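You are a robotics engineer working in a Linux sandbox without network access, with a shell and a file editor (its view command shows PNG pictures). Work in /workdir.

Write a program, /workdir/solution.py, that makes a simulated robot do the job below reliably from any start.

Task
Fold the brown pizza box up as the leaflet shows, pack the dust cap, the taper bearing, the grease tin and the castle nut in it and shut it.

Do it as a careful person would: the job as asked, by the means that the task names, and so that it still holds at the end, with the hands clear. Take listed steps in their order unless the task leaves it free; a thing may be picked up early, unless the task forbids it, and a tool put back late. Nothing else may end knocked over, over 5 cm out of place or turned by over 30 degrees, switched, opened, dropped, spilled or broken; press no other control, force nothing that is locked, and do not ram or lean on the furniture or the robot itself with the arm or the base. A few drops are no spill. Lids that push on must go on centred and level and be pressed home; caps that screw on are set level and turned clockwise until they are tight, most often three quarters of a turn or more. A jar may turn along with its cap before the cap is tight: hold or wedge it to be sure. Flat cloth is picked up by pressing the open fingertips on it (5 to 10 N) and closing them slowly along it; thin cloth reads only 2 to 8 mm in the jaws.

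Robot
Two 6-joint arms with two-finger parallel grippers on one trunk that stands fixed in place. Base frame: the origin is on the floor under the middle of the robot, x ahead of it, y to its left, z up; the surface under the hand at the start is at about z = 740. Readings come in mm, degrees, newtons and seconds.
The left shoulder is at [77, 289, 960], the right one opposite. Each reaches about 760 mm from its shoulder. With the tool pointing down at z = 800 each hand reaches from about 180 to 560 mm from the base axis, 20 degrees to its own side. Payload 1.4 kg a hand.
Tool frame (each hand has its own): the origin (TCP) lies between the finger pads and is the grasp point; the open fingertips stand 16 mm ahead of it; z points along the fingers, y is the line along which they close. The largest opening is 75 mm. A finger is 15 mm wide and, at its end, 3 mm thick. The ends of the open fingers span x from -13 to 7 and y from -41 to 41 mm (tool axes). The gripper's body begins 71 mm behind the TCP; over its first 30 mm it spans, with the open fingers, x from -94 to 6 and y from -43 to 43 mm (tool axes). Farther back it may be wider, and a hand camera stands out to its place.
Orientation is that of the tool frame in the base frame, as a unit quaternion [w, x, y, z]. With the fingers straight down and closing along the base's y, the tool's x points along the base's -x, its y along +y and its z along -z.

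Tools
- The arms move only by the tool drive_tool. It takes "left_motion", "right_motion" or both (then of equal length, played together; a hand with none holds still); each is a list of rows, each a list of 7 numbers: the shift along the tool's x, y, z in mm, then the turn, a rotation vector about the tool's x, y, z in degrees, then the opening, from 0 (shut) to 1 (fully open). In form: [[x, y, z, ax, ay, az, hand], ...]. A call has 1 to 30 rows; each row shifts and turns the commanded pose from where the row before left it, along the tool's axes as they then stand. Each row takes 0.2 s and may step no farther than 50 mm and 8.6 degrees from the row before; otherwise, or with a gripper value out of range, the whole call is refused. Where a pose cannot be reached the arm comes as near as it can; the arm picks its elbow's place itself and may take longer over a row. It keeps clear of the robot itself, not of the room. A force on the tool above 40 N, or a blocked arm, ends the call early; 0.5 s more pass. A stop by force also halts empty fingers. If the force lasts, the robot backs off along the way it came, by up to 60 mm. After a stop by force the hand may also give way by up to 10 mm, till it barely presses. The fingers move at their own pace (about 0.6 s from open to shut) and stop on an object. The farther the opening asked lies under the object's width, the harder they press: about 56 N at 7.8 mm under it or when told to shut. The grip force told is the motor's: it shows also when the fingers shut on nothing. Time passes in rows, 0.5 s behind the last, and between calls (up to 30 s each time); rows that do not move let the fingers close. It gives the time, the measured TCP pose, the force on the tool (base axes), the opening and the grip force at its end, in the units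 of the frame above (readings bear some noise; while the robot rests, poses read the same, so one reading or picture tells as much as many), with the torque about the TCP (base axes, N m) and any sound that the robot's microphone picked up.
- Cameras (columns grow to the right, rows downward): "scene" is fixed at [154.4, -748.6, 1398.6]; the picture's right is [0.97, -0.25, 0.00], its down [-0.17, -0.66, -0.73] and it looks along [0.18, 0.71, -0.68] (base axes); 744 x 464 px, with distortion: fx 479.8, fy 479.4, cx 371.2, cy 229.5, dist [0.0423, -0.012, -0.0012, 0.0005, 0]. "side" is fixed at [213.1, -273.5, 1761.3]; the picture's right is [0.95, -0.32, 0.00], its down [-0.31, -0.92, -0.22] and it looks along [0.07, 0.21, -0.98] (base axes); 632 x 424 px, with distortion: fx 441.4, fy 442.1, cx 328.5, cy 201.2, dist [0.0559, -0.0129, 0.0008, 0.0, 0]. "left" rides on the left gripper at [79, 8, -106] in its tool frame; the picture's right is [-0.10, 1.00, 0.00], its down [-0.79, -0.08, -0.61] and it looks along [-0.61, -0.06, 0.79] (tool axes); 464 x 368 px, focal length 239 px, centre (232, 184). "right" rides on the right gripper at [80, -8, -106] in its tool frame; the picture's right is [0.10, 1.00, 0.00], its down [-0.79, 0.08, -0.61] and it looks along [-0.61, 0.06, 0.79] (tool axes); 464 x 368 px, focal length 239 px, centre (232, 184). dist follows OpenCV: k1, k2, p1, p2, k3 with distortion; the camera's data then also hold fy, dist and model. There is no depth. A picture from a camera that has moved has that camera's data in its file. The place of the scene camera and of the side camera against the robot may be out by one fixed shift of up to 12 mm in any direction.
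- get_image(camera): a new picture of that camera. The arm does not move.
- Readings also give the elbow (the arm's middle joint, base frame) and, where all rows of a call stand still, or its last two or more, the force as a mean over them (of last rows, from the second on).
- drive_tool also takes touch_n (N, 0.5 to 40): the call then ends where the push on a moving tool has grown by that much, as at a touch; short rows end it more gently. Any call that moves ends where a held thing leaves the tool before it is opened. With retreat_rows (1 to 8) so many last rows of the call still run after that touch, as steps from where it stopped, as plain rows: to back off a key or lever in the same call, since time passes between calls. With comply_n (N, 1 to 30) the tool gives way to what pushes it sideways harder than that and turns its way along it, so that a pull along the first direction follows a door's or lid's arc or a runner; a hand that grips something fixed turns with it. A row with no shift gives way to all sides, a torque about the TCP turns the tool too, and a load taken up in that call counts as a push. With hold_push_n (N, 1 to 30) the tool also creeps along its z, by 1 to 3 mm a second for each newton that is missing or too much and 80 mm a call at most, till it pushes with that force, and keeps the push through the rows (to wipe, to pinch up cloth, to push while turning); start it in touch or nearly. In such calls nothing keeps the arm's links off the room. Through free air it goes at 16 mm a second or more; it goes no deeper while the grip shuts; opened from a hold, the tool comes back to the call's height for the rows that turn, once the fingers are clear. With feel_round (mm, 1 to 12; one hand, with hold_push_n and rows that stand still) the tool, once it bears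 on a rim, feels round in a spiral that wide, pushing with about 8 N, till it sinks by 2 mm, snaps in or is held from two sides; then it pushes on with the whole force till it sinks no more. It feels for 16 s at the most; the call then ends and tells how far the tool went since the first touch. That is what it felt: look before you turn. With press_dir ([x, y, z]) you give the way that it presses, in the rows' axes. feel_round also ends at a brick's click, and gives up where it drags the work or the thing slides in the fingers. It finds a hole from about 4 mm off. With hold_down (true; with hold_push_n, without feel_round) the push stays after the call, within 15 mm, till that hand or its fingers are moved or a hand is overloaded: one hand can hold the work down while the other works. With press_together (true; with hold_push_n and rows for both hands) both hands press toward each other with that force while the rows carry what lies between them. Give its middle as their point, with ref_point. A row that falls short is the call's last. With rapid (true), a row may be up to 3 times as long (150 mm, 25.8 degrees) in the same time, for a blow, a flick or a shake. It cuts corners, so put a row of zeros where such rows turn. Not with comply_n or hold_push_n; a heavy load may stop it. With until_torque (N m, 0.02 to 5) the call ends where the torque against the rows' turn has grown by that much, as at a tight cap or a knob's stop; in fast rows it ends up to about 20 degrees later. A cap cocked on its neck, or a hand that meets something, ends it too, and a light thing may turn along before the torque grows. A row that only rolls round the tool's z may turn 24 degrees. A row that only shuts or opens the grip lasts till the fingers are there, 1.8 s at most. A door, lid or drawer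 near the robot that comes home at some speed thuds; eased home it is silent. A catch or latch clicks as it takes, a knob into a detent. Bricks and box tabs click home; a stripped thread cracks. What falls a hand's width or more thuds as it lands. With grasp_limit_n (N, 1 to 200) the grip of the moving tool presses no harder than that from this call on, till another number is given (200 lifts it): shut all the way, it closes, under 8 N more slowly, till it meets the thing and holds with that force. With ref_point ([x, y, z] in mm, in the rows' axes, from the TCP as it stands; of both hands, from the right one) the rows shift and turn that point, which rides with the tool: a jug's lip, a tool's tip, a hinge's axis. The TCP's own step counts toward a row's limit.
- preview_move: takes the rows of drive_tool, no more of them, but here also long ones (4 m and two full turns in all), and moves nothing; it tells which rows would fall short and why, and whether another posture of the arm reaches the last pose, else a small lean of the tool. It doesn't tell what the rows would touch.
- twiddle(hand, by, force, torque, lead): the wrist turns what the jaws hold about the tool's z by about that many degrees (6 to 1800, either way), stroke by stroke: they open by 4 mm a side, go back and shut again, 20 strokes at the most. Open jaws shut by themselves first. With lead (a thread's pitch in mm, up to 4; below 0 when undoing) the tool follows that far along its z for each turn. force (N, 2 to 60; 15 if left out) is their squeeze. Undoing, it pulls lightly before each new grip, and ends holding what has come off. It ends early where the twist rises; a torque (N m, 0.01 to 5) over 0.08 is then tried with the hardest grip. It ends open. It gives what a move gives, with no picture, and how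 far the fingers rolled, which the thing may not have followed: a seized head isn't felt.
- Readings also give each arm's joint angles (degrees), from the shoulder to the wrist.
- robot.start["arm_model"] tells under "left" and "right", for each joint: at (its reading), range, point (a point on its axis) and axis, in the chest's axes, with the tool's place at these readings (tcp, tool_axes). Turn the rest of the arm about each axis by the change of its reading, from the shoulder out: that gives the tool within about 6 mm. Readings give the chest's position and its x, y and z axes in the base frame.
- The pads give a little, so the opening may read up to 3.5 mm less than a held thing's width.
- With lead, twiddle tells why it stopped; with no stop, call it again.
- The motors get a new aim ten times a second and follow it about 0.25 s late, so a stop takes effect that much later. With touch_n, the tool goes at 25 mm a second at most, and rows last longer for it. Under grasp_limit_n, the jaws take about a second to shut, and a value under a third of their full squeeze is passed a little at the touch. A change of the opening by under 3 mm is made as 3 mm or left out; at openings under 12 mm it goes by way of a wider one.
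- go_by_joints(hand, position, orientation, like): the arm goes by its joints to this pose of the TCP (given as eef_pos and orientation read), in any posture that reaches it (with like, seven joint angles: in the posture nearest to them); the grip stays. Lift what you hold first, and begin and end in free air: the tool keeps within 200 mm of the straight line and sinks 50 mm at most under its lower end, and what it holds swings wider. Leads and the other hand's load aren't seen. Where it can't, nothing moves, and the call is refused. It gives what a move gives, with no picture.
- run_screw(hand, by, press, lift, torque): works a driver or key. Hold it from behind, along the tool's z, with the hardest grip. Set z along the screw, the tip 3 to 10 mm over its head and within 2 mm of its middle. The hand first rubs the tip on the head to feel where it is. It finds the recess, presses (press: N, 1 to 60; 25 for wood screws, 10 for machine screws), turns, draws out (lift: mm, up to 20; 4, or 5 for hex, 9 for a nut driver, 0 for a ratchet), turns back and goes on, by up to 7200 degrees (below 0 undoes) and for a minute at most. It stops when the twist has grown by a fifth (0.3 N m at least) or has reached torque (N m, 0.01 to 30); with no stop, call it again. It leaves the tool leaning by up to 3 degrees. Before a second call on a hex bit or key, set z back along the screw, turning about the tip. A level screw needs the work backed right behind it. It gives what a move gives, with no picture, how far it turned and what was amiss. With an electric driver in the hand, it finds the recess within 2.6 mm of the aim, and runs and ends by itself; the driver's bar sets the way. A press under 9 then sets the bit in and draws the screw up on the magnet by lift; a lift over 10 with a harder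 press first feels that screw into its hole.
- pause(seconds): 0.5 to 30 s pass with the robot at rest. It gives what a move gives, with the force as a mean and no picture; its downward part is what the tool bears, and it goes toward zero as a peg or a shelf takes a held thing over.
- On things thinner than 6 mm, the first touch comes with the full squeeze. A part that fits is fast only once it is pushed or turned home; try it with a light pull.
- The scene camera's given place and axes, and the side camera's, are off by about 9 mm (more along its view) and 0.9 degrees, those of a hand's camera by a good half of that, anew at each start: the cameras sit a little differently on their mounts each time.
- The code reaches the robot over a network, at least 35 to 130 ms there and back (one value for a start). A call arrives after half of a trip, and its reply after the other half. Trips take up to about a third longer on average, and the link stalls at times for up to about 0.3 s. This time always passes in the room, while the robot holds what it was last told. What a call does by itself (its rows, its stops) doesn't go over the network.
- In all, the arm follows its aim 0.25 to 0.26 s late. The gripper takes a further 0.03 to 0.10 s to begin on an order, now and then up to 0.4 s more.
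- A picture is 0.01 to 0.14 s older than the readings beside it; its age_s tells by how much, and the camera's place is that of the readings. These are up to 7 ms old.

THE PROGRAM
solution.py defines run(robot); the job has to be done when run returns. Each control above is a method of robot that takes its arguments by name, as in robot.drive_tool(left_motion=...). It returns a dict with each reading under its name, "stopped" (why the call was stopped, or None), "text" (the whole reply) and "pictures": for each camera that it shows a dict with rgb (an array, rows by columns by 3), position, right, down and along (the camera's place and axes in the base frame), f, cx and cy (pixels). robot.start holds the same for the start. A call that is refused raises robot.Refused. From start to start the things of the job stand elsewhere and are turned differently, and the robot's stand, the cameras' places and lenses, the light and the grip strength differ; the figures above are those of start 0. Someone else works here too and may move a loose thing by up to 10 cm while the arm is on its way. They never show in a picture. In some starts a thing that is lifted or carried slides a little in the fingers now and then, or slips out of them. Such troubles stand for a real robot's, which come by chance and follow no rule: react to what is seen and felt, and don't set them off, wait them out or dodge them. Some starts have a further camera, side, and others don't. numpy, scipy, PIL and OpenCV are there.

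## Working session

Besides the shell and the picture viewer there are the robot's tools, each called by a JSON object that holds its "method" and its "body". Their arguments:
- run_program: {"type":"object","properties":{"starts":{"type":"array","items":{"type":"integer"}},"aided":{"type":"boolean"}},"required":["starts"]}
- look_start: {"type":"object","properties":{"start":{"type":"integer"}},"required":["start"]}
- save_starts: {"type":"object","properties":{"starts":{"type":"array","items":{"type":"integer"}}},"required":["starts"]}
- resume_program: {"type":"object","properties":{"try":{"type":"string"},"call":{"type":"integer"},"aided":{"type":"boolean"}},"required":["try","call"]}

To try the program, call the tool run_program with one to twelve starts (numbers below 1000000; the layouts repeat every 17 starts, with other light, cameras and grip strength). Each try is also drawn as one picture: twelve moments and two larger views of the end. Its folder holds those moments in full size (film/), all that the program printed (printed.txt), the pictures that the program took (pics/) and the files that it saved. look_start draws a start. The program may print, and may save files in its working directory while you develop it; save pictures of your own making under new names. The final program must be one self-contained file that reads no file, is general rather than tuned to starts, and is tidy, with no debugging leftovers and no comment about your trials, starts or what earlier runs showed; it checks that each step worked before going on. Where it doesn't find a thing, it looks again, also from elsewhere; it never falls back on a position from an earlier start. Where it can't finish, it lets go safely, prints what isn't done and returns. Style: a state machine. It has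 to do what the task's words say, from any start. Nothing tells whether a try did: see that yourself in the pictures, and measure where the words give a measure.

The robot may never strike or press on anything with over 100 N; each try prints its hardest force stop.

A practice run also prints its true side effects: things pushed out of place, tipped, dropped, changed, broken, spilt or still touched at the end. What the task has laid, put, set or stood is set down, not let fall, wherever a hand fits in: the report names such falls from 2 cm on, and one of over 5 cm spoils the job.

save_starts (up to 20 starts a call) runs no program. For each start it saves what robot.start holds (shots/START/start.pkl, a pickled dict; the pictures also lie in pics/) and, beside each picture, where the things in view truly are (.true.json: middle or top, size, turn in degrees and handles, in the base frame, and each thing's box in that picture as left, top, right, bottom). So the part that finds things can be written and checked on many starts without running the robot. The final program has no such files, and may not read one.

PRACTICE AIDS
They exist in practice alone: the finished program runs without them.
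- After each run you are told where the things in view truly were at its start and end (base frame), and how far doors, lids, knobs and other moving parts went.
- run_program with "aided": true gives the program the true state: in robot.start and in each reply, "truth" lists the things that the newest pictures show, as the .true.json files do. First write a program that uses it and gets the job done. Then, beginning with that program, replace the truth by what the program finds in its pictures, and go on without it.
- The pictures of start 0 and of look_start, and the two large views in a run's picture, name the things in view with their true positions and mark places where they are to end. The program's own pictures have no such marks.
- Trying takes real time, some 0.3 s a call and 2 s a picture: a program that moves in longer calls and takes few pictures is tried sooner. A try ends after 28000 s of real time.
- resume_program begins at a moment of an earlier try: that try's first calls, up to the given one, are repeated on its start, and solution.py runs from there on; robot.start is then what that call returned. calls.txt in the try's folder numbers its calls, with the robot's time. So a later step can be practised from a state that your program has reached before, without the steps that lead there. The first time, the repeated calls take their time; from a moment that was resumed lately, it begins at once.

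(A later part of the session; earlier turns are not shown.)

```bash
cd /workdir; wc -l w/*.py
```

```text
    20 w/build.py
    51 w/cal1.py
    35 w/cal2.py
    10 w/cal3.py
    29 w/cal4.py
    14 w/cal5.py
   331 w/core.py
    96 w/dev.py
    65 w/dry.py
    46 w/ex.py
    63 w/exp.py
    18 w/fg.py
   819 w/job.py
    11 w/kfit.py
    22 w/kfit2.py
    37 w/kin.py
    17 w/lay.py
    36 w/lib0.py
    89 w/lib1.py
    23 w/ortho.py
    22 w/ov.py
    21 w/reach.py
   291 w/room.py
    27 w/scan.py
    31 w/scan2.py
   151 w/shape.py
   338 w/sight.py
    24 w/test_look.py
    26 w/tips.py
    13 w/top.py
  2776 total
```

```bash
cd /workdir; cat w/core.py
```

```text
import re
from collections import Counter

import numpy as np
import cv2
from scipy import ndimage
from scipy.spatial import cKDTree
from scipy.spatial.transform import Rotation

# ---------------------------------------------------------------- geometry

UP = np.array([0.0, 0.0, 1.0])
LEVEL = np.array([1.0, 1.0, 0.0])


def sin(degrees):
    return np.sin(np.radians(degrees))


def cos(degrees):
    return np.cos(np.radians(degrees))


def tan(degrees):
    return np.tan(np.radians(degrees))


def vec(*values):
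    return np.array(values, float)


def norm(v):
    return float(np.linalg.norm(v))


def unit(v):
    return np.asarray(v, float) / norm(v)


def limited(v, most):
    return v * min(1.0, most / max(norm(v), 1e-9))


def rotation(rotvec):
    """Matrix of a rotation vector given in degrees."""
    return cv2.Rodrigues(np.radians(np.asarray(rotvec, float)))[0]


def rotvec(matrix):
    skew = vec(matrix[2, 1] - matrix[1, 2], matrix[0, 2] - matrix[2, 0], matrix[1, 0] - matrix[0, 1]) / 2
    if np.trace(matrix) < 0:
        return np.degrees(Rotation.from_matrix(matrix).as_rotvec())
    return skew * np.degrees(np.arctan2(norm(skew), (np.trace(matrix) - 1) / 2)) / max(norm(skew), 1e-12)


def axes(z, x):
    """Tool axes with the fingers along z and the camera side towards x."""
    z = unit(z)
    y = unit(np.cross(z, x))
    return np.column_stack([np.cross(y, z), y, z])


def wrap(degrees):
    return (degrees + 180.0) % 360.0 - 180.0


def camera_pose(shot):
    return np.array(shot["position"], float), axes(shot["along"], shot["right"])


class Trouble(Exception):
    """A step has not gone as planned."""


class Hopeless(Trouble):
    """A step has failed too often to be tried again."""


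# -------------------------------------------------------------------- arms

JOINTS = [0, 1, 3, 4, 5, 6]
JOINT_STIFFNESS = vec(250, 380, 240, 22, 14.5, 11)  # N m per radian
LEAST_ELBOW = 30.0  # degrees; with a straighter arm the readings cannot be trusted
TIP = vec(0, 0, 16)
OPEN = 75.0
TABLE = 740.0
NO_FORCE = np.zeros(3)
GIVE = vec(0, 0, 2.5)  # the readings lie this much too low once the fingertips bear on something
PLATFORM_FRONT, PLATFORM_LOW, PLATFORM_TOP = 170.0, 800.0, 860.0  # the slab that the arms stand on

# Shapes in the tool's axes, from the fingertips; a ball is x, y, z and a radius. A finger's y counts from its pad.
FINGER_HULL = np.array([(6, 0, 0), (6, 3, 0), (-5, 0, 0), (-5, 3, 0), (6, 0, -74), (6, 28, -74), (-94, 0, -74), (-94, 24, -74)])
PALM_HULL = np.array([(x, y, z) for x in (-94, 2) for y in (-42, 42) for z in (-83, -110)])
FINGER_BALLS = np.array([(0, 1.5, -5, 6), (-6, 3, -20, 11), (-8, 8, -42, 13), (-34, 8, -48, 14), (-8, 12, -62, 14),
                         (-44, 12, -64, 14), (-78, 12, -74, 14)])
HAND_BALLS = np.array([(x, y, z, 12) for x in (-82, -44, -6) for y in (-40, 0, 40) for z in (-81, -108)]
                      + [(85, 0, -131, 22), (40, 0, -136, 12), (-44, 0, -146, 34), (-44, 0, -181, 38)], float)
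CARGO_BALLS = np.array([(x, y, -10, 11) for x, y in ((0, 0), (17, 0), (-17, 0))], float)


def both_fingers(shape, opening):
    shape = shape + np.eye(shape.shape[1])[1] * opening / 2
    return shape, shape * (1 - 2 * np.eye(shape.shape[1])[1])


class Way:
    """A waypoint: the point between the fingertips, tool axes, opening in mm, the force to exert,
    and the pace in mm per row at which it is approached."""

    def __init__(self, tip, turn, grip, force=NO_FORCE, pace=None):
        self.tip, self.turn, self.pace = np.array(tip, float), turn, pace
        self.grip, self.force = float(grip), np.array(force, float)

    def but(self, shift=0.0, **changes):
        values = dict(tip=self.tip + shift, turn=self.turn, grip=self.grip, force=self.force)
        return Way(**{**values, **changes})

    def towards(self, other, share):
        turn = self.turn @ rotation(rotvec(self.turn.T @ other.turn) * share)
        mix = lambda a, b: a + (b - a) * share
        return Way(mix(self.tip, other.tip), turn, mix(self.grip, other.grip), mix(self.force, other.force))


class Arm:
    """One arm: its kinematics, the errors of its readings, and its springy joints."""

    def __init__(self, start, name):
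        model, chest = start["arm_model"][name], np.array(start["chest position"])
        self.name, self.side, self.holds = name, 1 if name == "left" else -1, None
        self.zero = np.array(model["at"])[JOINTS]
        self.limits = np.array(model["range"], float)[JOINTS]
        self.limits[2, 0] = LEAST_ELBOW
        self.points = np.array(model["point"])[JOINTS] + chest
        self.hinges = np.array([unit(axis) for axis in np.array(model["axis"])[JOINTS]])
        self.tcp = np.array(model["tcp"]) + chest
        left, _, right = np.linalg.svd(np.array(model["tool_axes"]).T)
        self.tool = left @ right
        self.berth = 8.0  # mm to be kept from the platform
        self.errors = np.zeros(18)  # joint offsets, shift and turn of the shoulder, shift and turn of the camera
        self.read(start)
        (tcp, turn), (eye, facing) = self.reading, camera_pose(start["pictures"][name])
        self.mount = (eye - tcp) @ turn - TIP, turn.T @ facing
        self.settle(min(self.width, OPEN))

    def forward(self, joints):
        """TCP, tool axes, and a point and the direction of each joint's axis."""
        turn, shift, points, hinges = np.eye(3), np.zeros(3), [], []
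        for point, hinge, angle in zip(self.points, self.hinges, joints - self.zero):
            points.append(turn @ point + shift)
            hinges.append(turn @ hinge)
            step = rotation(hinge * angle)
            shift = turn @ (point - step @ point) + shift
            turn = turn @ step
        return turn @ self.tcp + shift, turn @ self.tool, np.array(points), np.array(hinges)

    def inverse(self, tcp, turn, joints, margin=0.0, rounds=60):
        for _ in range(rounds):
            at, held, points, hinges = self.forward(joints)
            miss = np.r_[tcp - at, 200 * np.radians(rotvec(turn @ held.T))]
            if norm(miss) < 0.03:
                break
            jacobian = np.vstack([np.cross(hinges, at - points).T, 200 * hinges.T])
            step = np.degrees(jacobian.T @ np.linalg.solve(jacobian @ jacobian.T + 25 * np.eye(6), miss))
            joints = joints + step * min(1.0, 15 / np.abs(step).max())
            joints = np.clip(joints, self.limits[:, 0] + margin, self.limits[:, 1] - margin)
        return joints, norm(miss)

    def true_pose(self, joints, errors=None):
        """Where the fingertips truly are at these joint readings."""
        errors = self.errors if errors is None else errors
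        tcp, turn = self.forward(joints + errors[:6])[:2]
        base, shoulder = rotation(errors[9:12]), self.points[0]
        return base @ (tcp + turn @ TIP - shoulder) + shoulder + errors[6:9] + GIVE, base @ turn

    def camera(self, joints, errors=None):
        """Where the hand's camera truly is at these joint readings."""
        errors = self.errors if errors is None else errors
        tip, turn = self.true_pose(joints, errors)
        return tip - GIVE + turn @ (self.mount[0] + errors[12:15]), turn @ rotation(errors[15:18]) @ self.mount[1]

    def joints_for(self, way, near):
        """The joint readings at which the fingertips are truly at a waypoint, and by how much they miss."""
        base, shoulder = rotation(self.errors[9:12]), self.points[0]
        turn = base.T @ way.turn
        tcp = base.T @ (way.tip - GIVE - self.errors[6:9] - shoulder) + shoulder - turn @ TIP
        joints, miss = self.inverse(tcp, turn, near + self.errors[:6], margin=-10)
        return joints - self.errors[:6], miss

    def tip_jacobian(self, joints):
        tcp, turn, points, hinges = self.forward(joints)
        return np.cross(hinges, tcp + turn @ TIP - points).T / 1000

    def stiffness(self):
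        """Stiffness at the fingertips, in N per mm."""
        jacobian = self.tip_jacobian(self.aim_joints)
        return np.linalg.inv(jacobian @ np.diag(1 / JOINT_STIFFNESS) @ jacobian.T) / 1000

    def read(self, reply):
        w, x, y, z = reply[self.name + "_orientation"]
        self.reading = np.array(reply[self.name + "_eef_pos"]), Rotation.from_quat([x, y, z, w]).as_matrix()
        self.joints = self.inverse(*self.reading, np.array(reply[self.name + "_joint angles"])[JOINTS], -10, 4)[0]
        self.width = reply[self.name + "_width"]
        self.squeeze = reply[self.name + "_finger_force"]
        self.load = np.array(reply[self.name + "_contact_force"])

    def settle(self, grip):
        """Take the measured pose as the commanded one."""
        self.command, self.aim_joints = self.reading, self.joints
        self.aim = Way(*self.true_pose(self.joints), grip)

    @property
    def now(self):
        return Way(*self.true_pose(self.joints), self.width)

    def leeway(self, ways):
        """The least margin along waypoints: to the joints' limits in degrees, and to the robot's platform."""
        joints, least = self.aim_joints * vec(1, 1, 1, 1, 1, 0), 99.0
        for way in ways:
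            joints, miss = self.joints_for(way, joints)
            x, _, z = (way.tip + HAND_BALLS[:, :3] @ way.turn.T).T
            gaps = np.hypot(np.maximum(0, x - PLATFORM_FRONT), z - np.clip(z, PLATFORM_LOW, PLATFORM_TOP))
            least = min(least, *(joints - self.limits[:, 0] - 2), *(self.limits[:, 1] - joints - 2), 99 - 100 * miss,
                        *(gaps - HAND_BALLS[:, 3] - self.berth) / 2, *(z - HAND_BALLS[:, 3] - TABLE) / 1.5)
        return least

    def balls(self, way, near):
        """Balls that enclose the fingers, the hand, the wrist and the forearm at a waypoint, and the joints there."""
        joints = self.joints_for(way, near)[0]
        tcp, turn, points, _ = self.forward(joints + self.errors[:6])
        outward = unit(np.cross(turn[:, 2], np.cross(points[4] - points[5], turn[:, 2])))
        motor = points[4] + 28 * outward
        forearm = (np.vstack([np.linspace(points[2], points[3], 6), (points[3] + motor) / 2, motor]) - tcp) @ turn - TIP
        balls = np.vstack([*both_fingers(FINGER_BALLS, self.width if self.holds else way.grip), HAND_BALLS,
                           np.c_[forearm, np.full(8, 40)], CARGO_BALLS[:3 * bool(self.holds)]])
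        return np.c_[way.tip + balls[:, :3] @ way.turn.T, balls[:, 3]], joints

    def swing(self, start, end):
        """Waypoints from start to end along which the joints move evenly and the fingertips do not sink."""
        first = self.joints_for(start, self.aim_joints)[0]
        last = self.joints_for(end, first * vec(1, 1, 1, 1, 1, 0))[0]
        count, ways = 1 + int(max(np.abs(last - first).max() / 14, norm(end.tip - start.tip) / 30)), []
        for share in np.arange(1, count) / count:
            tip, turn = self.true_pose(first + share * (last - first))
            tip[2] = max(tip[2], min(start.tip[2], end.tip[2]))
            ways.append(start.towards(end, share).but(tip=tip, turn=turn))
        return ways + [end]

    def reaches(self, way):
        return self.leeway([way]) > 3

    def solve(self, way, near):
        """Joint readings at a waypoint, and the joint command that exerts its force there."""
        joints, miss = self.joints_for(way, near)
        loaded = joints + np.degrees(self.tip_jacobian(joints).T @ way.force / JOINT_STIFFNESS)
        if miss > 1 or (loaded < self.limits[:, 0] + 1).any() or (loaded > self.limits[:, 1] - 1).any():
            raise Trouble(f"the {self.name} hand cannot reach {way.tip.round()}")
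        return joints, loaded


class Body:
    """Moves both arms along waypoints."""

    def __init__(self, robot):
        self.robot = robot
        self.arms = [Arm(robot.start, name) for name in ("left", "right")]
        self.reply = robot.start
        self.clicks = 0

    def other(self, arm):
        return self.arms[arm is self.arms[0]]

    def take(self, reply):
        self.reply = reply
        for arm in self.arms:
            arm.read(reply)
        return reply

    def plan(self, paths, mm, degrees):
        """Rows for each arm with the waypoint that each leads to, and the aim that stands after the last."""
        state = {arm: (arm.aim, arm.aim_joints, arm.command) for arm in paths}
        rows = []
        for index in range(max(map(len, paths.values()))):
            legs = {arm: (state[arm][0], path[min(index, len(path) - 1)]) for arm, path in paths.items()}
            count = max(max(norm(b.tip - a.tip) / (b.pace or mm), norm(rotvec(a.turn.T @ b.turn)) / degrees,
                            norm(b.force - a.force) / 5) for a, b in legs.values())
            count = max(1, int(np.ceil(count - 0.01)))
            for step in range(1, count + 1):
                goals = {}
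                for arm, (a, b) in legs.items():
                    way = a.towards(b, step / count)
                    joints, loaded = arm.solve(way, state[arm][1])
                    goals[arm] = way, joints, arm.forward(loaded)[:2]
                moves = {arm: (goals[arm][2][0] - state[arm][2][0], rotvec(state[arm][2][1].T @ goals[arm][2][1]))
                         for arm in paths}
                parts = 1 + int(max(max(norm(shift) / 48, norm(turn) / 8.4) for shift, turn in moves.values()))
                for part in range(parts):
                    row = {"waypoint": index}
                    for arm, (shift, turn) in moves.items():
                        held = state[arm][2][1] @ rotation(turn * part / parts)
                        grip = np.clip(goals[arm][0].grip / OPEN, 0, 1)
                        row[arm] = [float(x) for x in (*held.T @ shift / parts, *turn / parts, grip)]
                    rows.append(row)
                state = goals
        return rows, state

    def move(self, paths, mm=30, degrees=7, **options):
        """Play the paths (arm: waypoints) together. A stop raises Trouble."""
        rows, state = self.plan(paths, mm, degrees)
        for first in range(0, len(rows), 30):
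            motions = {arm.name + "_motion": [row[arm] for row in rows[first:first + 30]] for arm in paths}
            reply = self.take(self.robot.drive_tool(**motions, **options))
            self.clicks += reply["text"].count("click")
            if reply["stopped"] or "out of reach" in reply["text"]:
                for arm in paths:
                    arm.settle(min(arm.width, OPEN))
                    arm.berth += 6 * ("robot's body" in reply["text"] and arm.berth < 25)
                slip = re.search(r"row (\d+).*left the tool", reply["stopped"] or "")
                if slip and not any(arm.holds for arm in paths):
                    index = rows[first + int(slip.group(1)) - 1]["waypoint"]
                    rest = {arm: path[min(index, len(path) - 1):] for arm, path in paths.items()}
                    return self.move(rest, mm, degrees, **options)
                raise Trouble(reply["stopped"] or [l for l in reply["text"].split("\n") if "reach" in l][0])
        for arm in paths:
            arm.aim, arm.aim_joints, arm.command = state[arm]

    def correction(self, arm, gain=0.7, level=False):
        """The added force that would bring the fingertips to their aim; if level, without any push down."""
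        miss, stiffness = arm.aim.tip - arm.now.tip, arm.stiffness()
        if level:
            return limited(gain * np.r_[np.linalg.solve(np.linalg.inv(stiffness)[:2, :2], miss[:2]), 0], 5)
        return limited(gain * stiffness @ miss, 4)
```

```bash
cd /workdir; sed -n 1,420p w/job.py
```

```text
from room import *

# ---------------------------------------------------------------- handwork

FRONTWARD, REARWARD, NEARWARD = (0, -1, 0), (0, 1, 0), (-1, 0, 0)
SIDES = {"near": -1, "far": 1}
WALL = 51.0
FLEX = 0.5  # mm by which the readings run ahead of the fingertips for each newton asked for
SIDE_MOMENT = 215.0  # N mm that it takes to fold a side
SET_SHARE, SET_FROM = 0.64, 15.0  # a crease keeps this share of what it was bent beyond this angle


def toe(turn):
    """How far the lowest corner of a fingertip lies below its middle."""
    return 5.5 * abs(turn[2, 0])


def settled(peak):
    """The angle to which a crease springs back."""
    return max(0.0, min(SET_SHARE * (peak - SET_FROM), 0.58 * peak))


def slope(angle):
    return vec(cos(angle), sin(angle))


def hinge_of_lid(back):
    return vec(89, 1.5) + WALL * slope(back)


class Hands(Worker):
    """The single pieces of work. Each begins and ends with the hands free, unless it says otherwise."""

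    BEARING = 8.0  # N of upward load from which the fingers count as bearing on something

    # ---- holding the blank down
    def pin(self, arm, way, push):
        way = way.but(UP * toe(way.turn))
        self.travel(arm, way.but(UP * 12))
        self.go(arm, way, way.but(force=-5 * UP), way.but(force=-5 * UP), mm=5)
        self.expect(abs(arm.now.tip[2] - way.tip[2]) < 9, "the holding fingers have not landed on the card")
        landed = way.but(tip=arm.now.tip, force=-push * UP)
        self.go(arm, landed, landed)
        self.pinned = arm, arm.now.tip

    def unpin(self, height=70):
        arm, _ = self.pinned
        free = arm.aim.but(tip=arm.now.tip, force=NO_FORCE)
        self.go(arm, free, free.but(UP * 15), free.but(UP * height, pace=30), mm=8)

    def dwell(self):
        """Give a bent crease time to take its set."""
        self.body.take(self.robot.pause(seconds=4))

    def drift(self):
        """How far the blank has slid since it was pinned."""
        arm, tip = self.pinned
        return (arm.now.tip - tip - FLEX * arm.aim.force) * LEVEL

    def braced(self, arm, ways):
        """Follow waypoints relative to the pinned blank, with the holding hand taking up the push."""
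        holder, _ = self.pinned
        path = [way.but(self.drift(), pace=way.pace) for way in ways]
        brace = [holder.aim.but(force=holder.aim.force * UP - 0.6 * way.force * LEVEL) for way in ways]
        self.body.move({arm: path, holder: brace}, mm=10)

    def ease_back(self, arm, ways):
        """Go back along waypoints while the force dies away."""
        holder, force = self.pinned[0], arm.aim.force
        shares = np.linspace(1, 0, len(ways) + 1)[1:] ** 2
        self.body.move({arm: [way.but(self.drift(), force=force * share) for way, share in zip(ways, shares)],
                        holder: [holder.aim.but(force=holder.aim.force * vec(share, share, 1)) for share in shares]}, mm=12)

    def drag(self, goal):
        """Slide the blank under two fingertips until it lies like goal."""
        obstacles, turn = self.obstacles(box=False), rotation(UP * wrap(goal.yaw - self.box.yaw))

        def ends(choice):
            arm, spot, heading, lean = choice
            start = Way(self.at(*spot, CARD), self.leaning(heading, lean), OPEN)
            return start, Way(goal.point(vec(*spot, CARD + toe(start.turn))), turn @ start.turn, OPEN)

        def merit(choice):
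            start, end = ends(choice)
            ways = [start.but(UP * 70), *(start.towards(end, share) for share in (0, 0.5, 1))]
            return min(3 * choice[0].leeway(ways), self.gap(choice[0], ways, obstacles), 25) - choice[3] / 10

        flat = max(self.box.angles.values()) < 30
        choice = max(((arm, (0, v), (-toward, end, 0), lean) for lean in (0, 25) for toward in (0, 1, 3)
                      for arm, end, v in ((self.front, -1, 30 if flat else -10), (self.rear, 1, 60 if flat else 10))), key=merit)
        arm, (start, end) = choice[0], ends(choice)
        self.park(self.body.other(arm))
        self.worked()
        self.pin(arm, start, 10)
        end = end.but(turn @ (arm.now.tip - start.tip - UP * toe(start.turn)), force=arm.aim.force)
        self.box = self.box.changed(dict(zip(("x", "y"), goal.centre - self.box.centre), yaw=goal.yaw - self.box.yaw))
        self.go(arm, end, mm=12, degrees=3)
        for _ in range(6):
            if norm((end.tip - arm.now.tip)[:2]) < 4:
                break
            self.go(arm, end.but(force=arm.aim.force + self.body.correction(arm, gain=0.9, level=True)))
        self.unpin()

    # ---- the sides
    def prise(self, roll=21):
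        """Straddle the near crease, pinch the flap's edge against the fingertip on the blank, and roll it up."""
        arm, crease = self.front, self.at(-84, -55)
        outward, side = self.box.direction(NEARWARD), self.box.direction(FRONTWARD)

        def way(inset, height, tilt, span, push=0.0, grip=None):
            tip = crease - inset * outward + height * UP + (outward * cos(tilt) + UP * sin(tilt)) * span / 2
            return Way(tip, axes(outward * sin(tilt) - UP * cos(tilt), side), span if grip is None else grip, -push * UP)

        def edge(angle, tilt, inset):
            """The flap's edge as seen from the inner fingertip: along the jaws, and up the fingers."""
            far, high = inset + WALL * cos(angle) + CARD / 2 * sin(angle), WALL * sin(angle) - CARD / 2 * (1 + cos(angle))
            return far * cos(tilt) + high * sin(tilt), high * cos(tilt) - far * sin(tilt)

        def inset_now():
            now = arm.now
            return (crease - now.tip + now.turn[:, 1] * np.sign(now.turn[:, 1] @ outward) * now.grip / 2) @ outward

        inset, tilt, angle = 20.0, -2.5, 0.0
        span = edge(angle, tilt, inset)[0]
        wide = min(OPEN, span + 3)
        self.travel(arm, way(inset, 14, tilt, wide))
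        self.worked({"near": 7})
        self.go(arm, way(inset, 8, tilt, wide), way(inset, CARD, tilt, wide), *[way(inset, CARD, tilt, wide, 6)] * 2,
                *[way(inset, CARD, tilt, wide, 20)] * 2, mm=10)
        self.go(arm, *[way(inset, CARD, tilt, span, 20, 0)] * 4, grasp_limit_n=15)
        self.trace(arm, f"closed{arm.squeeze:.0f}", inset_now())
        inset = inset_now()
        depth, path = edge(angle, tilt, inset)[1], []
        for tilt in np.arange(tilt + 3, roll + 1, 3):
            while edge(angle, tilt, inset)[1] < depth:
                angle += 0.25
            path.append(way(inset, CARD, tilt, edge(angle, tilt, inset)[0], 24, 0))
        self.go(arm, *path)
        self.trace(arm, f"rolled{arm.squeeze:.0f}", inset_now())
        inset, wide = inset_now() + 2, min(OPEN, arm.width + 14)
        arm.aim = arm.aim.but(grip=wide)
        self.go(arm, *[way(inset, 4, tilt, wide)] * 3, way(inset, WALL * sin(angle) + 20, tilt / 2, wide), mm=20)

    def bend(self, name, peak, tilt=7):
        """Push the pad of the outer finger against a side's edge and carry the side over until it is bent to peak."""
        arm, s, angle = self.front, SIDES[name], self.box.angles[name]
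        outward, crease = self.box.direction((s, 0, 0)), self.at(84 * s, -20, CARD / 2)
        turn = self.leaning(FRONTWARD, 39, (s, 0, 0), tilt)
        across = turn[:, 1] * np.sign(turn[:, 1] @ outward)
        along = lambda a: outward * cos(a) + UP * sin(a)
        room = WALL * sin(angle) + CARD / 2
        first_depth, preload = min(12.0, room), np.interp(angle, (10, 25, 55), (10, 7, 0))

        def corner(a, back=0.0):
            """The lowest corner of the outer fingertip, from the crease."""
            face, depth = max(a, 90 - tilt), np.interp(a, (60, 95), (first_depth, 11))
            return WALL * along(a) - depth * along(face) + (CARD / 2 * sin(a) + back) * along(face - 90)

        def way(a, back=0.0):
            grip = np.interp(a, (60, 110), (OPEN, 36))
            moment = SIDE_MOMENT * min(1.0, (a - angle) / (SET_FROM + angle / SET_SHARE - angle))
            lift = 1.2 * moment / norm(corner(a)) + np.interp(a, (125, 145), (0, 13))
            force = lift * along(a + 90) - np.interp(a, (50, 80), (preload, 0)) * along(a)
            return Way(crease + corner(a, back) + UP * toe(turn) - across * grip / 2, turn, grip,
                       NO_FORCE if back else force, 2.5 if a < 45 else 7)

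        self.travel(arm, Way(self.at(100 * s, -40, 85), self.leaning(FRONTWARD, 39), OPEN))
        self.pin(self.rear, Way(self.at(-10 * s, 45, CARD), self.leaning(REARWARD, 39), 70), 24)
        self.travel(arm, way(angle, 6).but(UP * 5))
        self.worked({name: settled(peak), f"{name} front ear": -20, f"{name} back ear": -20})
        self.go(arm, way(angle, 6).but(pace=2))
        self.braced(arm, [way(angle).but(force=way(angle).force * share - 3 * UP * (room < 10)) for share in (0.3, 0.6, 1, 1)])
        offset = (arm.now.tip - self.drift() - way(angle).tip) * (preload > 3)
        reached = angle if offset @ outward < -22 else self.follow(arm, way, angle, peak, offset)
        self.dwell()
        self.trace(arm, 'peak', reached)
        rest = max(SET_SHARE * (reached - SET_FROM), angle)
        if reached < 60:
            self.ease_back(arm, [way(reached, 10).but(UP * 10)] * 2)
        else:
            self.ease_back(arm, [way(a) for a in np.linspace(reached, rest - 10, 6)[1:]] + [way(rest - 10, 6).but(UP * 3)])
        self.go(arm, arm.aim.but(self.box.direction((0, -50, 50))))
        self.unpin()

    def follow(self, arm, way, start, peak, offset):
        """Drive the fingertips along way(angle) until they are measured at peak; gives the angle reached."""
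        angles = np.arange(start - 10, peak + 20, 1.0)
        track = np.array([way(a).tip for a in angles])
        arm.aim, reached = arm.aim.but(offset * LEVEL), start
        for _ in range(26):
            at = arm.now.tip - self.drift() - offset * np.interp(reached, (60, 130), (1, 0.7))
            nearest = np.linalg.norm(track - at, axis=1).argmin()
            stray = at - track[nearest]
            if norm(stray) > 16:
                break
            reached = angles[nearest]
            if reached > peak - 2.5:
                break
            step = min(peak - reached, np.interp(reached, (10, 60, 115, 135), (7, 15, 15, 5)))
            shift = arm.aim.tip - self.drift() - track[nearest] - limited(0.5 * stray, 3) * (reached > 60)
            self.braced(arm, [way(a).but(limited(shift, 25), pace=way(a).pace) for a in (reached + step / 2, reached + step)])
        return reached

    def heave(self, arm, hold, pivot, outward, peak, share):
        """Take a standing wall by its faces and tip the blank up about the crease of the pinned flap."""
        self.travel(arm, hold, clear=80)
        self.go(arm, *[hold.but(grip=0)] * 3, grasp_limit_n=25)
        self.expect(arm.width > 0.8, "the side is not in the jaws")
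        hold, axis = arm.now.but(grip=0), np.cross(UP, self.box.direction(outward))

        def way(a):
            tip = pivot + rotation(axis * a) @ (hold.tip - pivot)
            return Way(tip, rotation(axis * a * share) @ hold.turn, 0, 2 * sin(2 * a) * UP)

        while peak > 20 and not arm.reaches(way(peak)):
            peak -= 2
        self.go(arm, *[way(a) for a in np.linspace(0, peak, 13)[1:]])
        self.trace(arm, "heave", peak)
        rest = settled(peak) + 3
        self.go(arm, *[way(a) for a in np.linspace(peak, rest, 7)[1:]])
        self.unpin(45)
        self.go(arm, *[way(a) for a in np.linspace(rest, 0, 7)[1:]])
        free = way(0).but(grip=30)
        self.go(arm, free, free, free.but(UP * 45))

    def start_far_side(self):
        near = self.box.angles["near"]
        hold = Way(self.at(-85.5 - 24 * cos(near), -50, 26), self.leaning(FRONTWARD, 43, NEARWARD, 90 - near), 30)
        self.pin(self.rear, Way(self.at(104, 30, CARD), self.leaning(REARWARD, 39), 0), 22)
        self.worked({"far": 20})
        self.heave(self.front, hold, self.at(85.5, 0, 1.5), (1, 0, 0), 46, 0.75)

    # ---- ears, wings and flap
    def twist(self, arm, frame, holds, start, peak, squeeze=30, run_up=36, clear=70):
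        """Take a flap by its faces, turn it from start to peak, and leave it at its rest.

        frame(angle, phase) gives a point on the crease, the crease's direction and the flap's. Each of the holds to
        choose from is: a distance along the crease, one along the flap, the fingers' lean, and the camera's side."""
        obstacles = self.obstacles(box=False)

        def way(a, hold, phase="held", grip=0.0):
            (point, crease, along), (shift, radius, lean, facing) = frame(a, phase), hold
            turn = axes(-crease * cos(lean) - along * sin(lean), facing * (along * cos(lean) - crease * sin(lean)))
            return Way(point + shift * crease + radius * along, turn, grip)

        def back(way):
            return way.but(-run_up * way.turn[:, 2])

        def merit(choice):
            hold, lead = choice
            ways = [way(a, hold) for a in np.linspace(start + lead, peak, 6)]
            margin = min(arm.leeway([back(ways[0])] + ways), self.gap(arm, ways, obstacles), 12)
            return margin - holds.index(hold) / 3 - lead / 10, margin

        hold, lead = choice = max(((hold, lead) for hold in holds for lead in (0, 12, 24)), key=merit)
        if merit(choice)[1] < 1:
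            self.expect(peak - start > 110, f"the {arm.name} hand cannot turn that flap")
            half = start + 85
            self.twist(arm, frame, holds, start, half, squeeze, run_up, clear)
            return self.twist(arm, frame, holds, settled(half), peak, squeeze, run_up, clear)
        first = way(start + lead, hold, "free", 44).but(tip=way(start, hold, "free").tip)
        self.travel(arm, back(first), clear)
        self.go(arm, first, mm=12)
        self.go(arm, first.but(grip=12), *[way(start + lead, hold)] * 4, grasp_limit_n=squeeze)
        self.trace(arm, f"grip{choice}", merit(choice)[1])
        self.expect(0.8 < arm.width < 6, "the flap is not in the jaws")
        self.go(arm, *[way(a, hold) for a in np.linspace(start + lead, peak, 19)[1:]])
        self.dwell()
        self.trace(arm, "peak", 0)
        rest = settled(peak) + 2
        free = way(rest, hold, "bent", grip=20)
        self.go(arm, *[way(a, hold, "bent") for a in np.linspace(peak, rest, 9)[1:]], free, free, back(free))

    def turn_ears(self, end, names, peak):
        """Turn the named ears at one end (-1 is the front) while the other hand holds the other end down."""
        arm = self.front if end < 0 else self.rear
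        holds = [(30, 34 + 4 * facing, lean, facing) for lean in (0, 12, -12, 24, -24) for facing in (1, -1)]
        self.pin(self.body.other(arm), Way(self.at(0, -125 * end, CARD), self.leaning((0, -end, 0), 39), 70), 18)
        for name in names:
            side, start = name.split()[0], self.box.angles[name]

            def frame(a, phase, s=SIDES[side], wall=self.box.angles[side]):
                tilt, u = (wall, 84) if phase == "free" else (90, 83)
                up, inward = vec(s * cos(tilt), 0, sin(tilt)), vec(-s * sin(tilt), 0, cos(tilt))
                return (self.at(s * u, 86 * end, 1.5), self.box.direction(up),
                        self.box.direction(vec(0, end, 0) * cos(a) + inward * sin(a)))

            self.worked({name: start})
            self.twist(arm, frame, holds, start, peak)
            self.worked({name: settled(peak), side: 90})
        self.unpin()

    def turn_wing(self, side, peak):
        """With the box held."""
        s, name, back, lid = SIDES[side], f"{side} wing", self.box.angles["back"], self.box.angles["lid"]
        start = self.box.angles[name]

        def frame(a, phase):
            up, inward = vec(0, *slope(back + lid)), vec(0, *slope(back + lid + 90))
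            return (self.at(79.5 * s, *hinge_of_lid(back)), self.box.direction(up),
                    self.box.direction(vec(s, 0, 0) * cos(a) + inward * sin(a)))

        self.worked({name: start, "back": back, "lid": lid})
        self.twist(self.rear, frame, [(129, 31, 16, -1), (130, 32, 8, -1), (127, 30, 26, -1), (126, 30, 32, 1)], start, peak,
                   45, 44, 22 + WALL * sin(back) + 212 * sin(back + lid))
        self.worked({name: settled(peak)})

    def turn_flap(self, peak):
        """With the box held. The lid is lowered meanwhile, so that the hand can turn far enough."""
        back, lid, start = (self.box.angles[name] for name in ("back", "lid", "flap"))
        low = {"back": min(back, 10), "lid": min(lid, 12)}

        def frame(a, phase):
            share = 1 if phase == "bent" else np.interp(a, (start + 10, peak), (0, 1))
            wall, whole = back + share * (low["back"] - back), back + lid + share * (sum(low.values()) - back - lid)
            return (self.at(0, *hinge_of_lid(wall) + 168 * slope(whole)), self.box.direction(NEARWARD),
                    self.box.direction((0, *slope(whole + a))))

        self.worked({"flap": start, "back": back, "lid": lid})
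        self.twist(self.rear, frame, [(-10, 20, lean, -1) for lean in (70, 60, 80, 50)], start, peak, 45, 48,
                   22 + WALL * sin(back) + 212 * sin(back + lid))
        self.worked({"flap": settled(peak), **low})

    # ---- the front
    def start_front(self):
        self.pin(self.front, Way(self.at(0, -124, CARD), self.leaning(FRONTWARD, 39), 0), 18)
        self.worked({"front": 16, "top": 0, "inner": 0})
        self.heave(self.rear, Way(self.at(-83, 30, 29), self.leaning(REARWARD, 35), 36), self.at(0, -89, 1.5), FRONTWARD, 42, 1.0)

    def roll_over(self):
        """Plough the front flaps up, then curl them over the ears between two fingertips and pinch them home."""
        arm, angles = self.front, self.box.angles
        wall, curl = angles["front"], angles["top"] + angles["inner"]
        heading = lambda a: vec(-cos(a), sin(a))

        def way(wall, curl, force=(0, 0)):
            face = wall + curl
            corner = vec(-89, 1.5) + WALL * heading(wall) + 7 * heading(wall + min(0.85 * curl, 100))
            inner = (corner + np.interp(face, (190, 235), (29, 39)) * heading(face)
                     + np.interp(face, (60, 170), (4, 1.5)) * heading(face - 90))
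            span = inner - (vec(-89, 1.5) + 38 * heading(wall) + 1.5 * heading(wall - 90))
            tilt = np.clip(np.degrees(np.arctan2(span[1], span[0])), 0, np.interp(face, (30, 90), (45, 50)))
            across = slope(tilt)
            if face < 50:
                inner = corner + 49 * heading(face) + 20 * slope(tilt - 90) - 5 * across
            grip = span @ across if face > 150 else np.interp(face, (60, 120), (0, 45))
            return Way(self.at(-8, *(inner - across * grip / 2)), self.held((0, *slope(tilt - 90)), NEARWARD), grip,
                       self.box.direction((0, *force)), 6)

        self.pin(self.rear, Way(self.at(0, 35, CARD), self.leaning(REARWARD, 39), 30), 22)
        behind = heading(wall + curl - 90) * 14 if wall + curl > 50 else (-32, 0)
        self.travel(arm, way(wall - 3, curl).but(self.box.direction((0, *behind))))
        self.worked({"front": 90, "top": 90, "inner": 90})
        stages = [[(12, 0), (25, 3, (1, 1)), (40, 10, (1, 1))], [(55, 22, (2, 1)), (70, 40, (3, 0))], [(85, 66, (3, -1))],
                  [(90, 90, (3, -2))], [(90, 115, (3, -2))], [(90, 135, (2, -2))], [(90, 155, (2, -1))]]
        for stage in stages:
            steps = [way(step[0], max(curl, step[1]), *step[2:]) for step in stage if step[0] > min(wall - 6, 89)]
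            if steps:
                self.braced(arm, steps)
                self.trace(arm, f"{(arm.now.tip - arm.aim.tip).round()}", 0)
        level = arm.now.tip * UP
        self.go(arm, *[way(90, a, (1, 2)).but(tip=way(90, a).tip * LEVEL + level, grip=0)
                       for a in (160, 170, 180, 180, 180, 180)], grasp_limit_n=40)
        self.trace(arm, "pinch", 0)
        self.rock()
        self.unpin()
        self.park(self.rear)

    def rock(self):
        """With the front wall pinched, tilt the jaws so that the inner one drags the tabs down into their slots."""
        def way(tilt, grip=0.0, push=8.0):
            down, across = slope(-90 - tilt), slope(-tilt)
            tip = vec(-90.5, 52) + 36 * down + (5 + 18 * sin(tilt)) * across
            return Way(self.at(-8, *tip), self.held((0, *down), NEARWARD), grip, -push * UP)

        self.go(self.front, *[way(tilt) for tilt in (0, 6, 12, 18, 24, 24, 24)], degrees=3)
        self.trace(self.front, "rock", 0)
        free = way(24, 44, 0)
        self.go(self.front, free, free, free.but(UP * 50), way(0, 44, 0).but(self.box.direction((0, -25, 60))))

    def seat(self):
        """Press on the wall top until its tabs click into the floor."""
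        way = Way(self.at(0, -80, 56), self.held(-UP, FRONTWARD), 60)
        self.travel(self.front, way.but(UP * 4))
        self.go(self.front, *[way.but(force=-push * UP) for push in (5, 10, 15, 20, 24, 28, 28, 28)])
        self.trace(self.front, "seat", 0)
        self.go(self.front, way, way.but(UP * 25))

    # ---- the back wall and the lid
    def box_grip(self, box):
        return Way(box.point(vec(-8, -85.7, 22)), axes(-UP, box.direction(NEARWARD)), 0)

    def take_box(self):
        """Take the folded front wall by its faces, and keep hold of it."""
        arm, way = self.front, self.box_grip(self.box)
        if not arm.holds:
            self.travel(arm, way.but(grip=36), clear=80)
            self.go(arm, *[way] * 3, grasp_limit_n=40)
            self.expect(5 < arm.width < 14, "the front wall is not in the jaws")
            arm.holds = "box"

    def release_box(self):
        arm = self.front
        if arm.holds:
            free, arm.holds = arm.aim.but(grip=36, force=NO_FORCE), None
            self.go(arm, free, free, free.but(UP * 60))

    def slew(self, goal, tilt=0.0):
        """Carry the held box until it lies like goal, and tip it about its front edge."""
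        self.box = Box(*goal.centre[:2], goal.yaw, goal.flip, self.box.angles)
        self.worked()
        flat, pivot = self.box_grip(goal), self.at(0, -90.5)
        turn = rotation(np.cross(self.box.direction(REARWARD), UP) * tilt)
        self.go(self.front, Way(pivot + turn @ (flat.tip - pivot), turn @ flat.turn, 0, -2 * UP), mm=12, degrees=4)

    def lid_way(self, back, lid, reach, clear=0.0, rise=30.0):
        """Shut fingers against the lid's outside, reach mm from its crease, or clear mm behind that place."""
        angle = back + lid
        face = max(angle, rise + 10)
        tip = hinge_of_lid(back) + (reach + 22) * slope(angle) - 22 * slope(face) - 4 * slope(face + 90)
```

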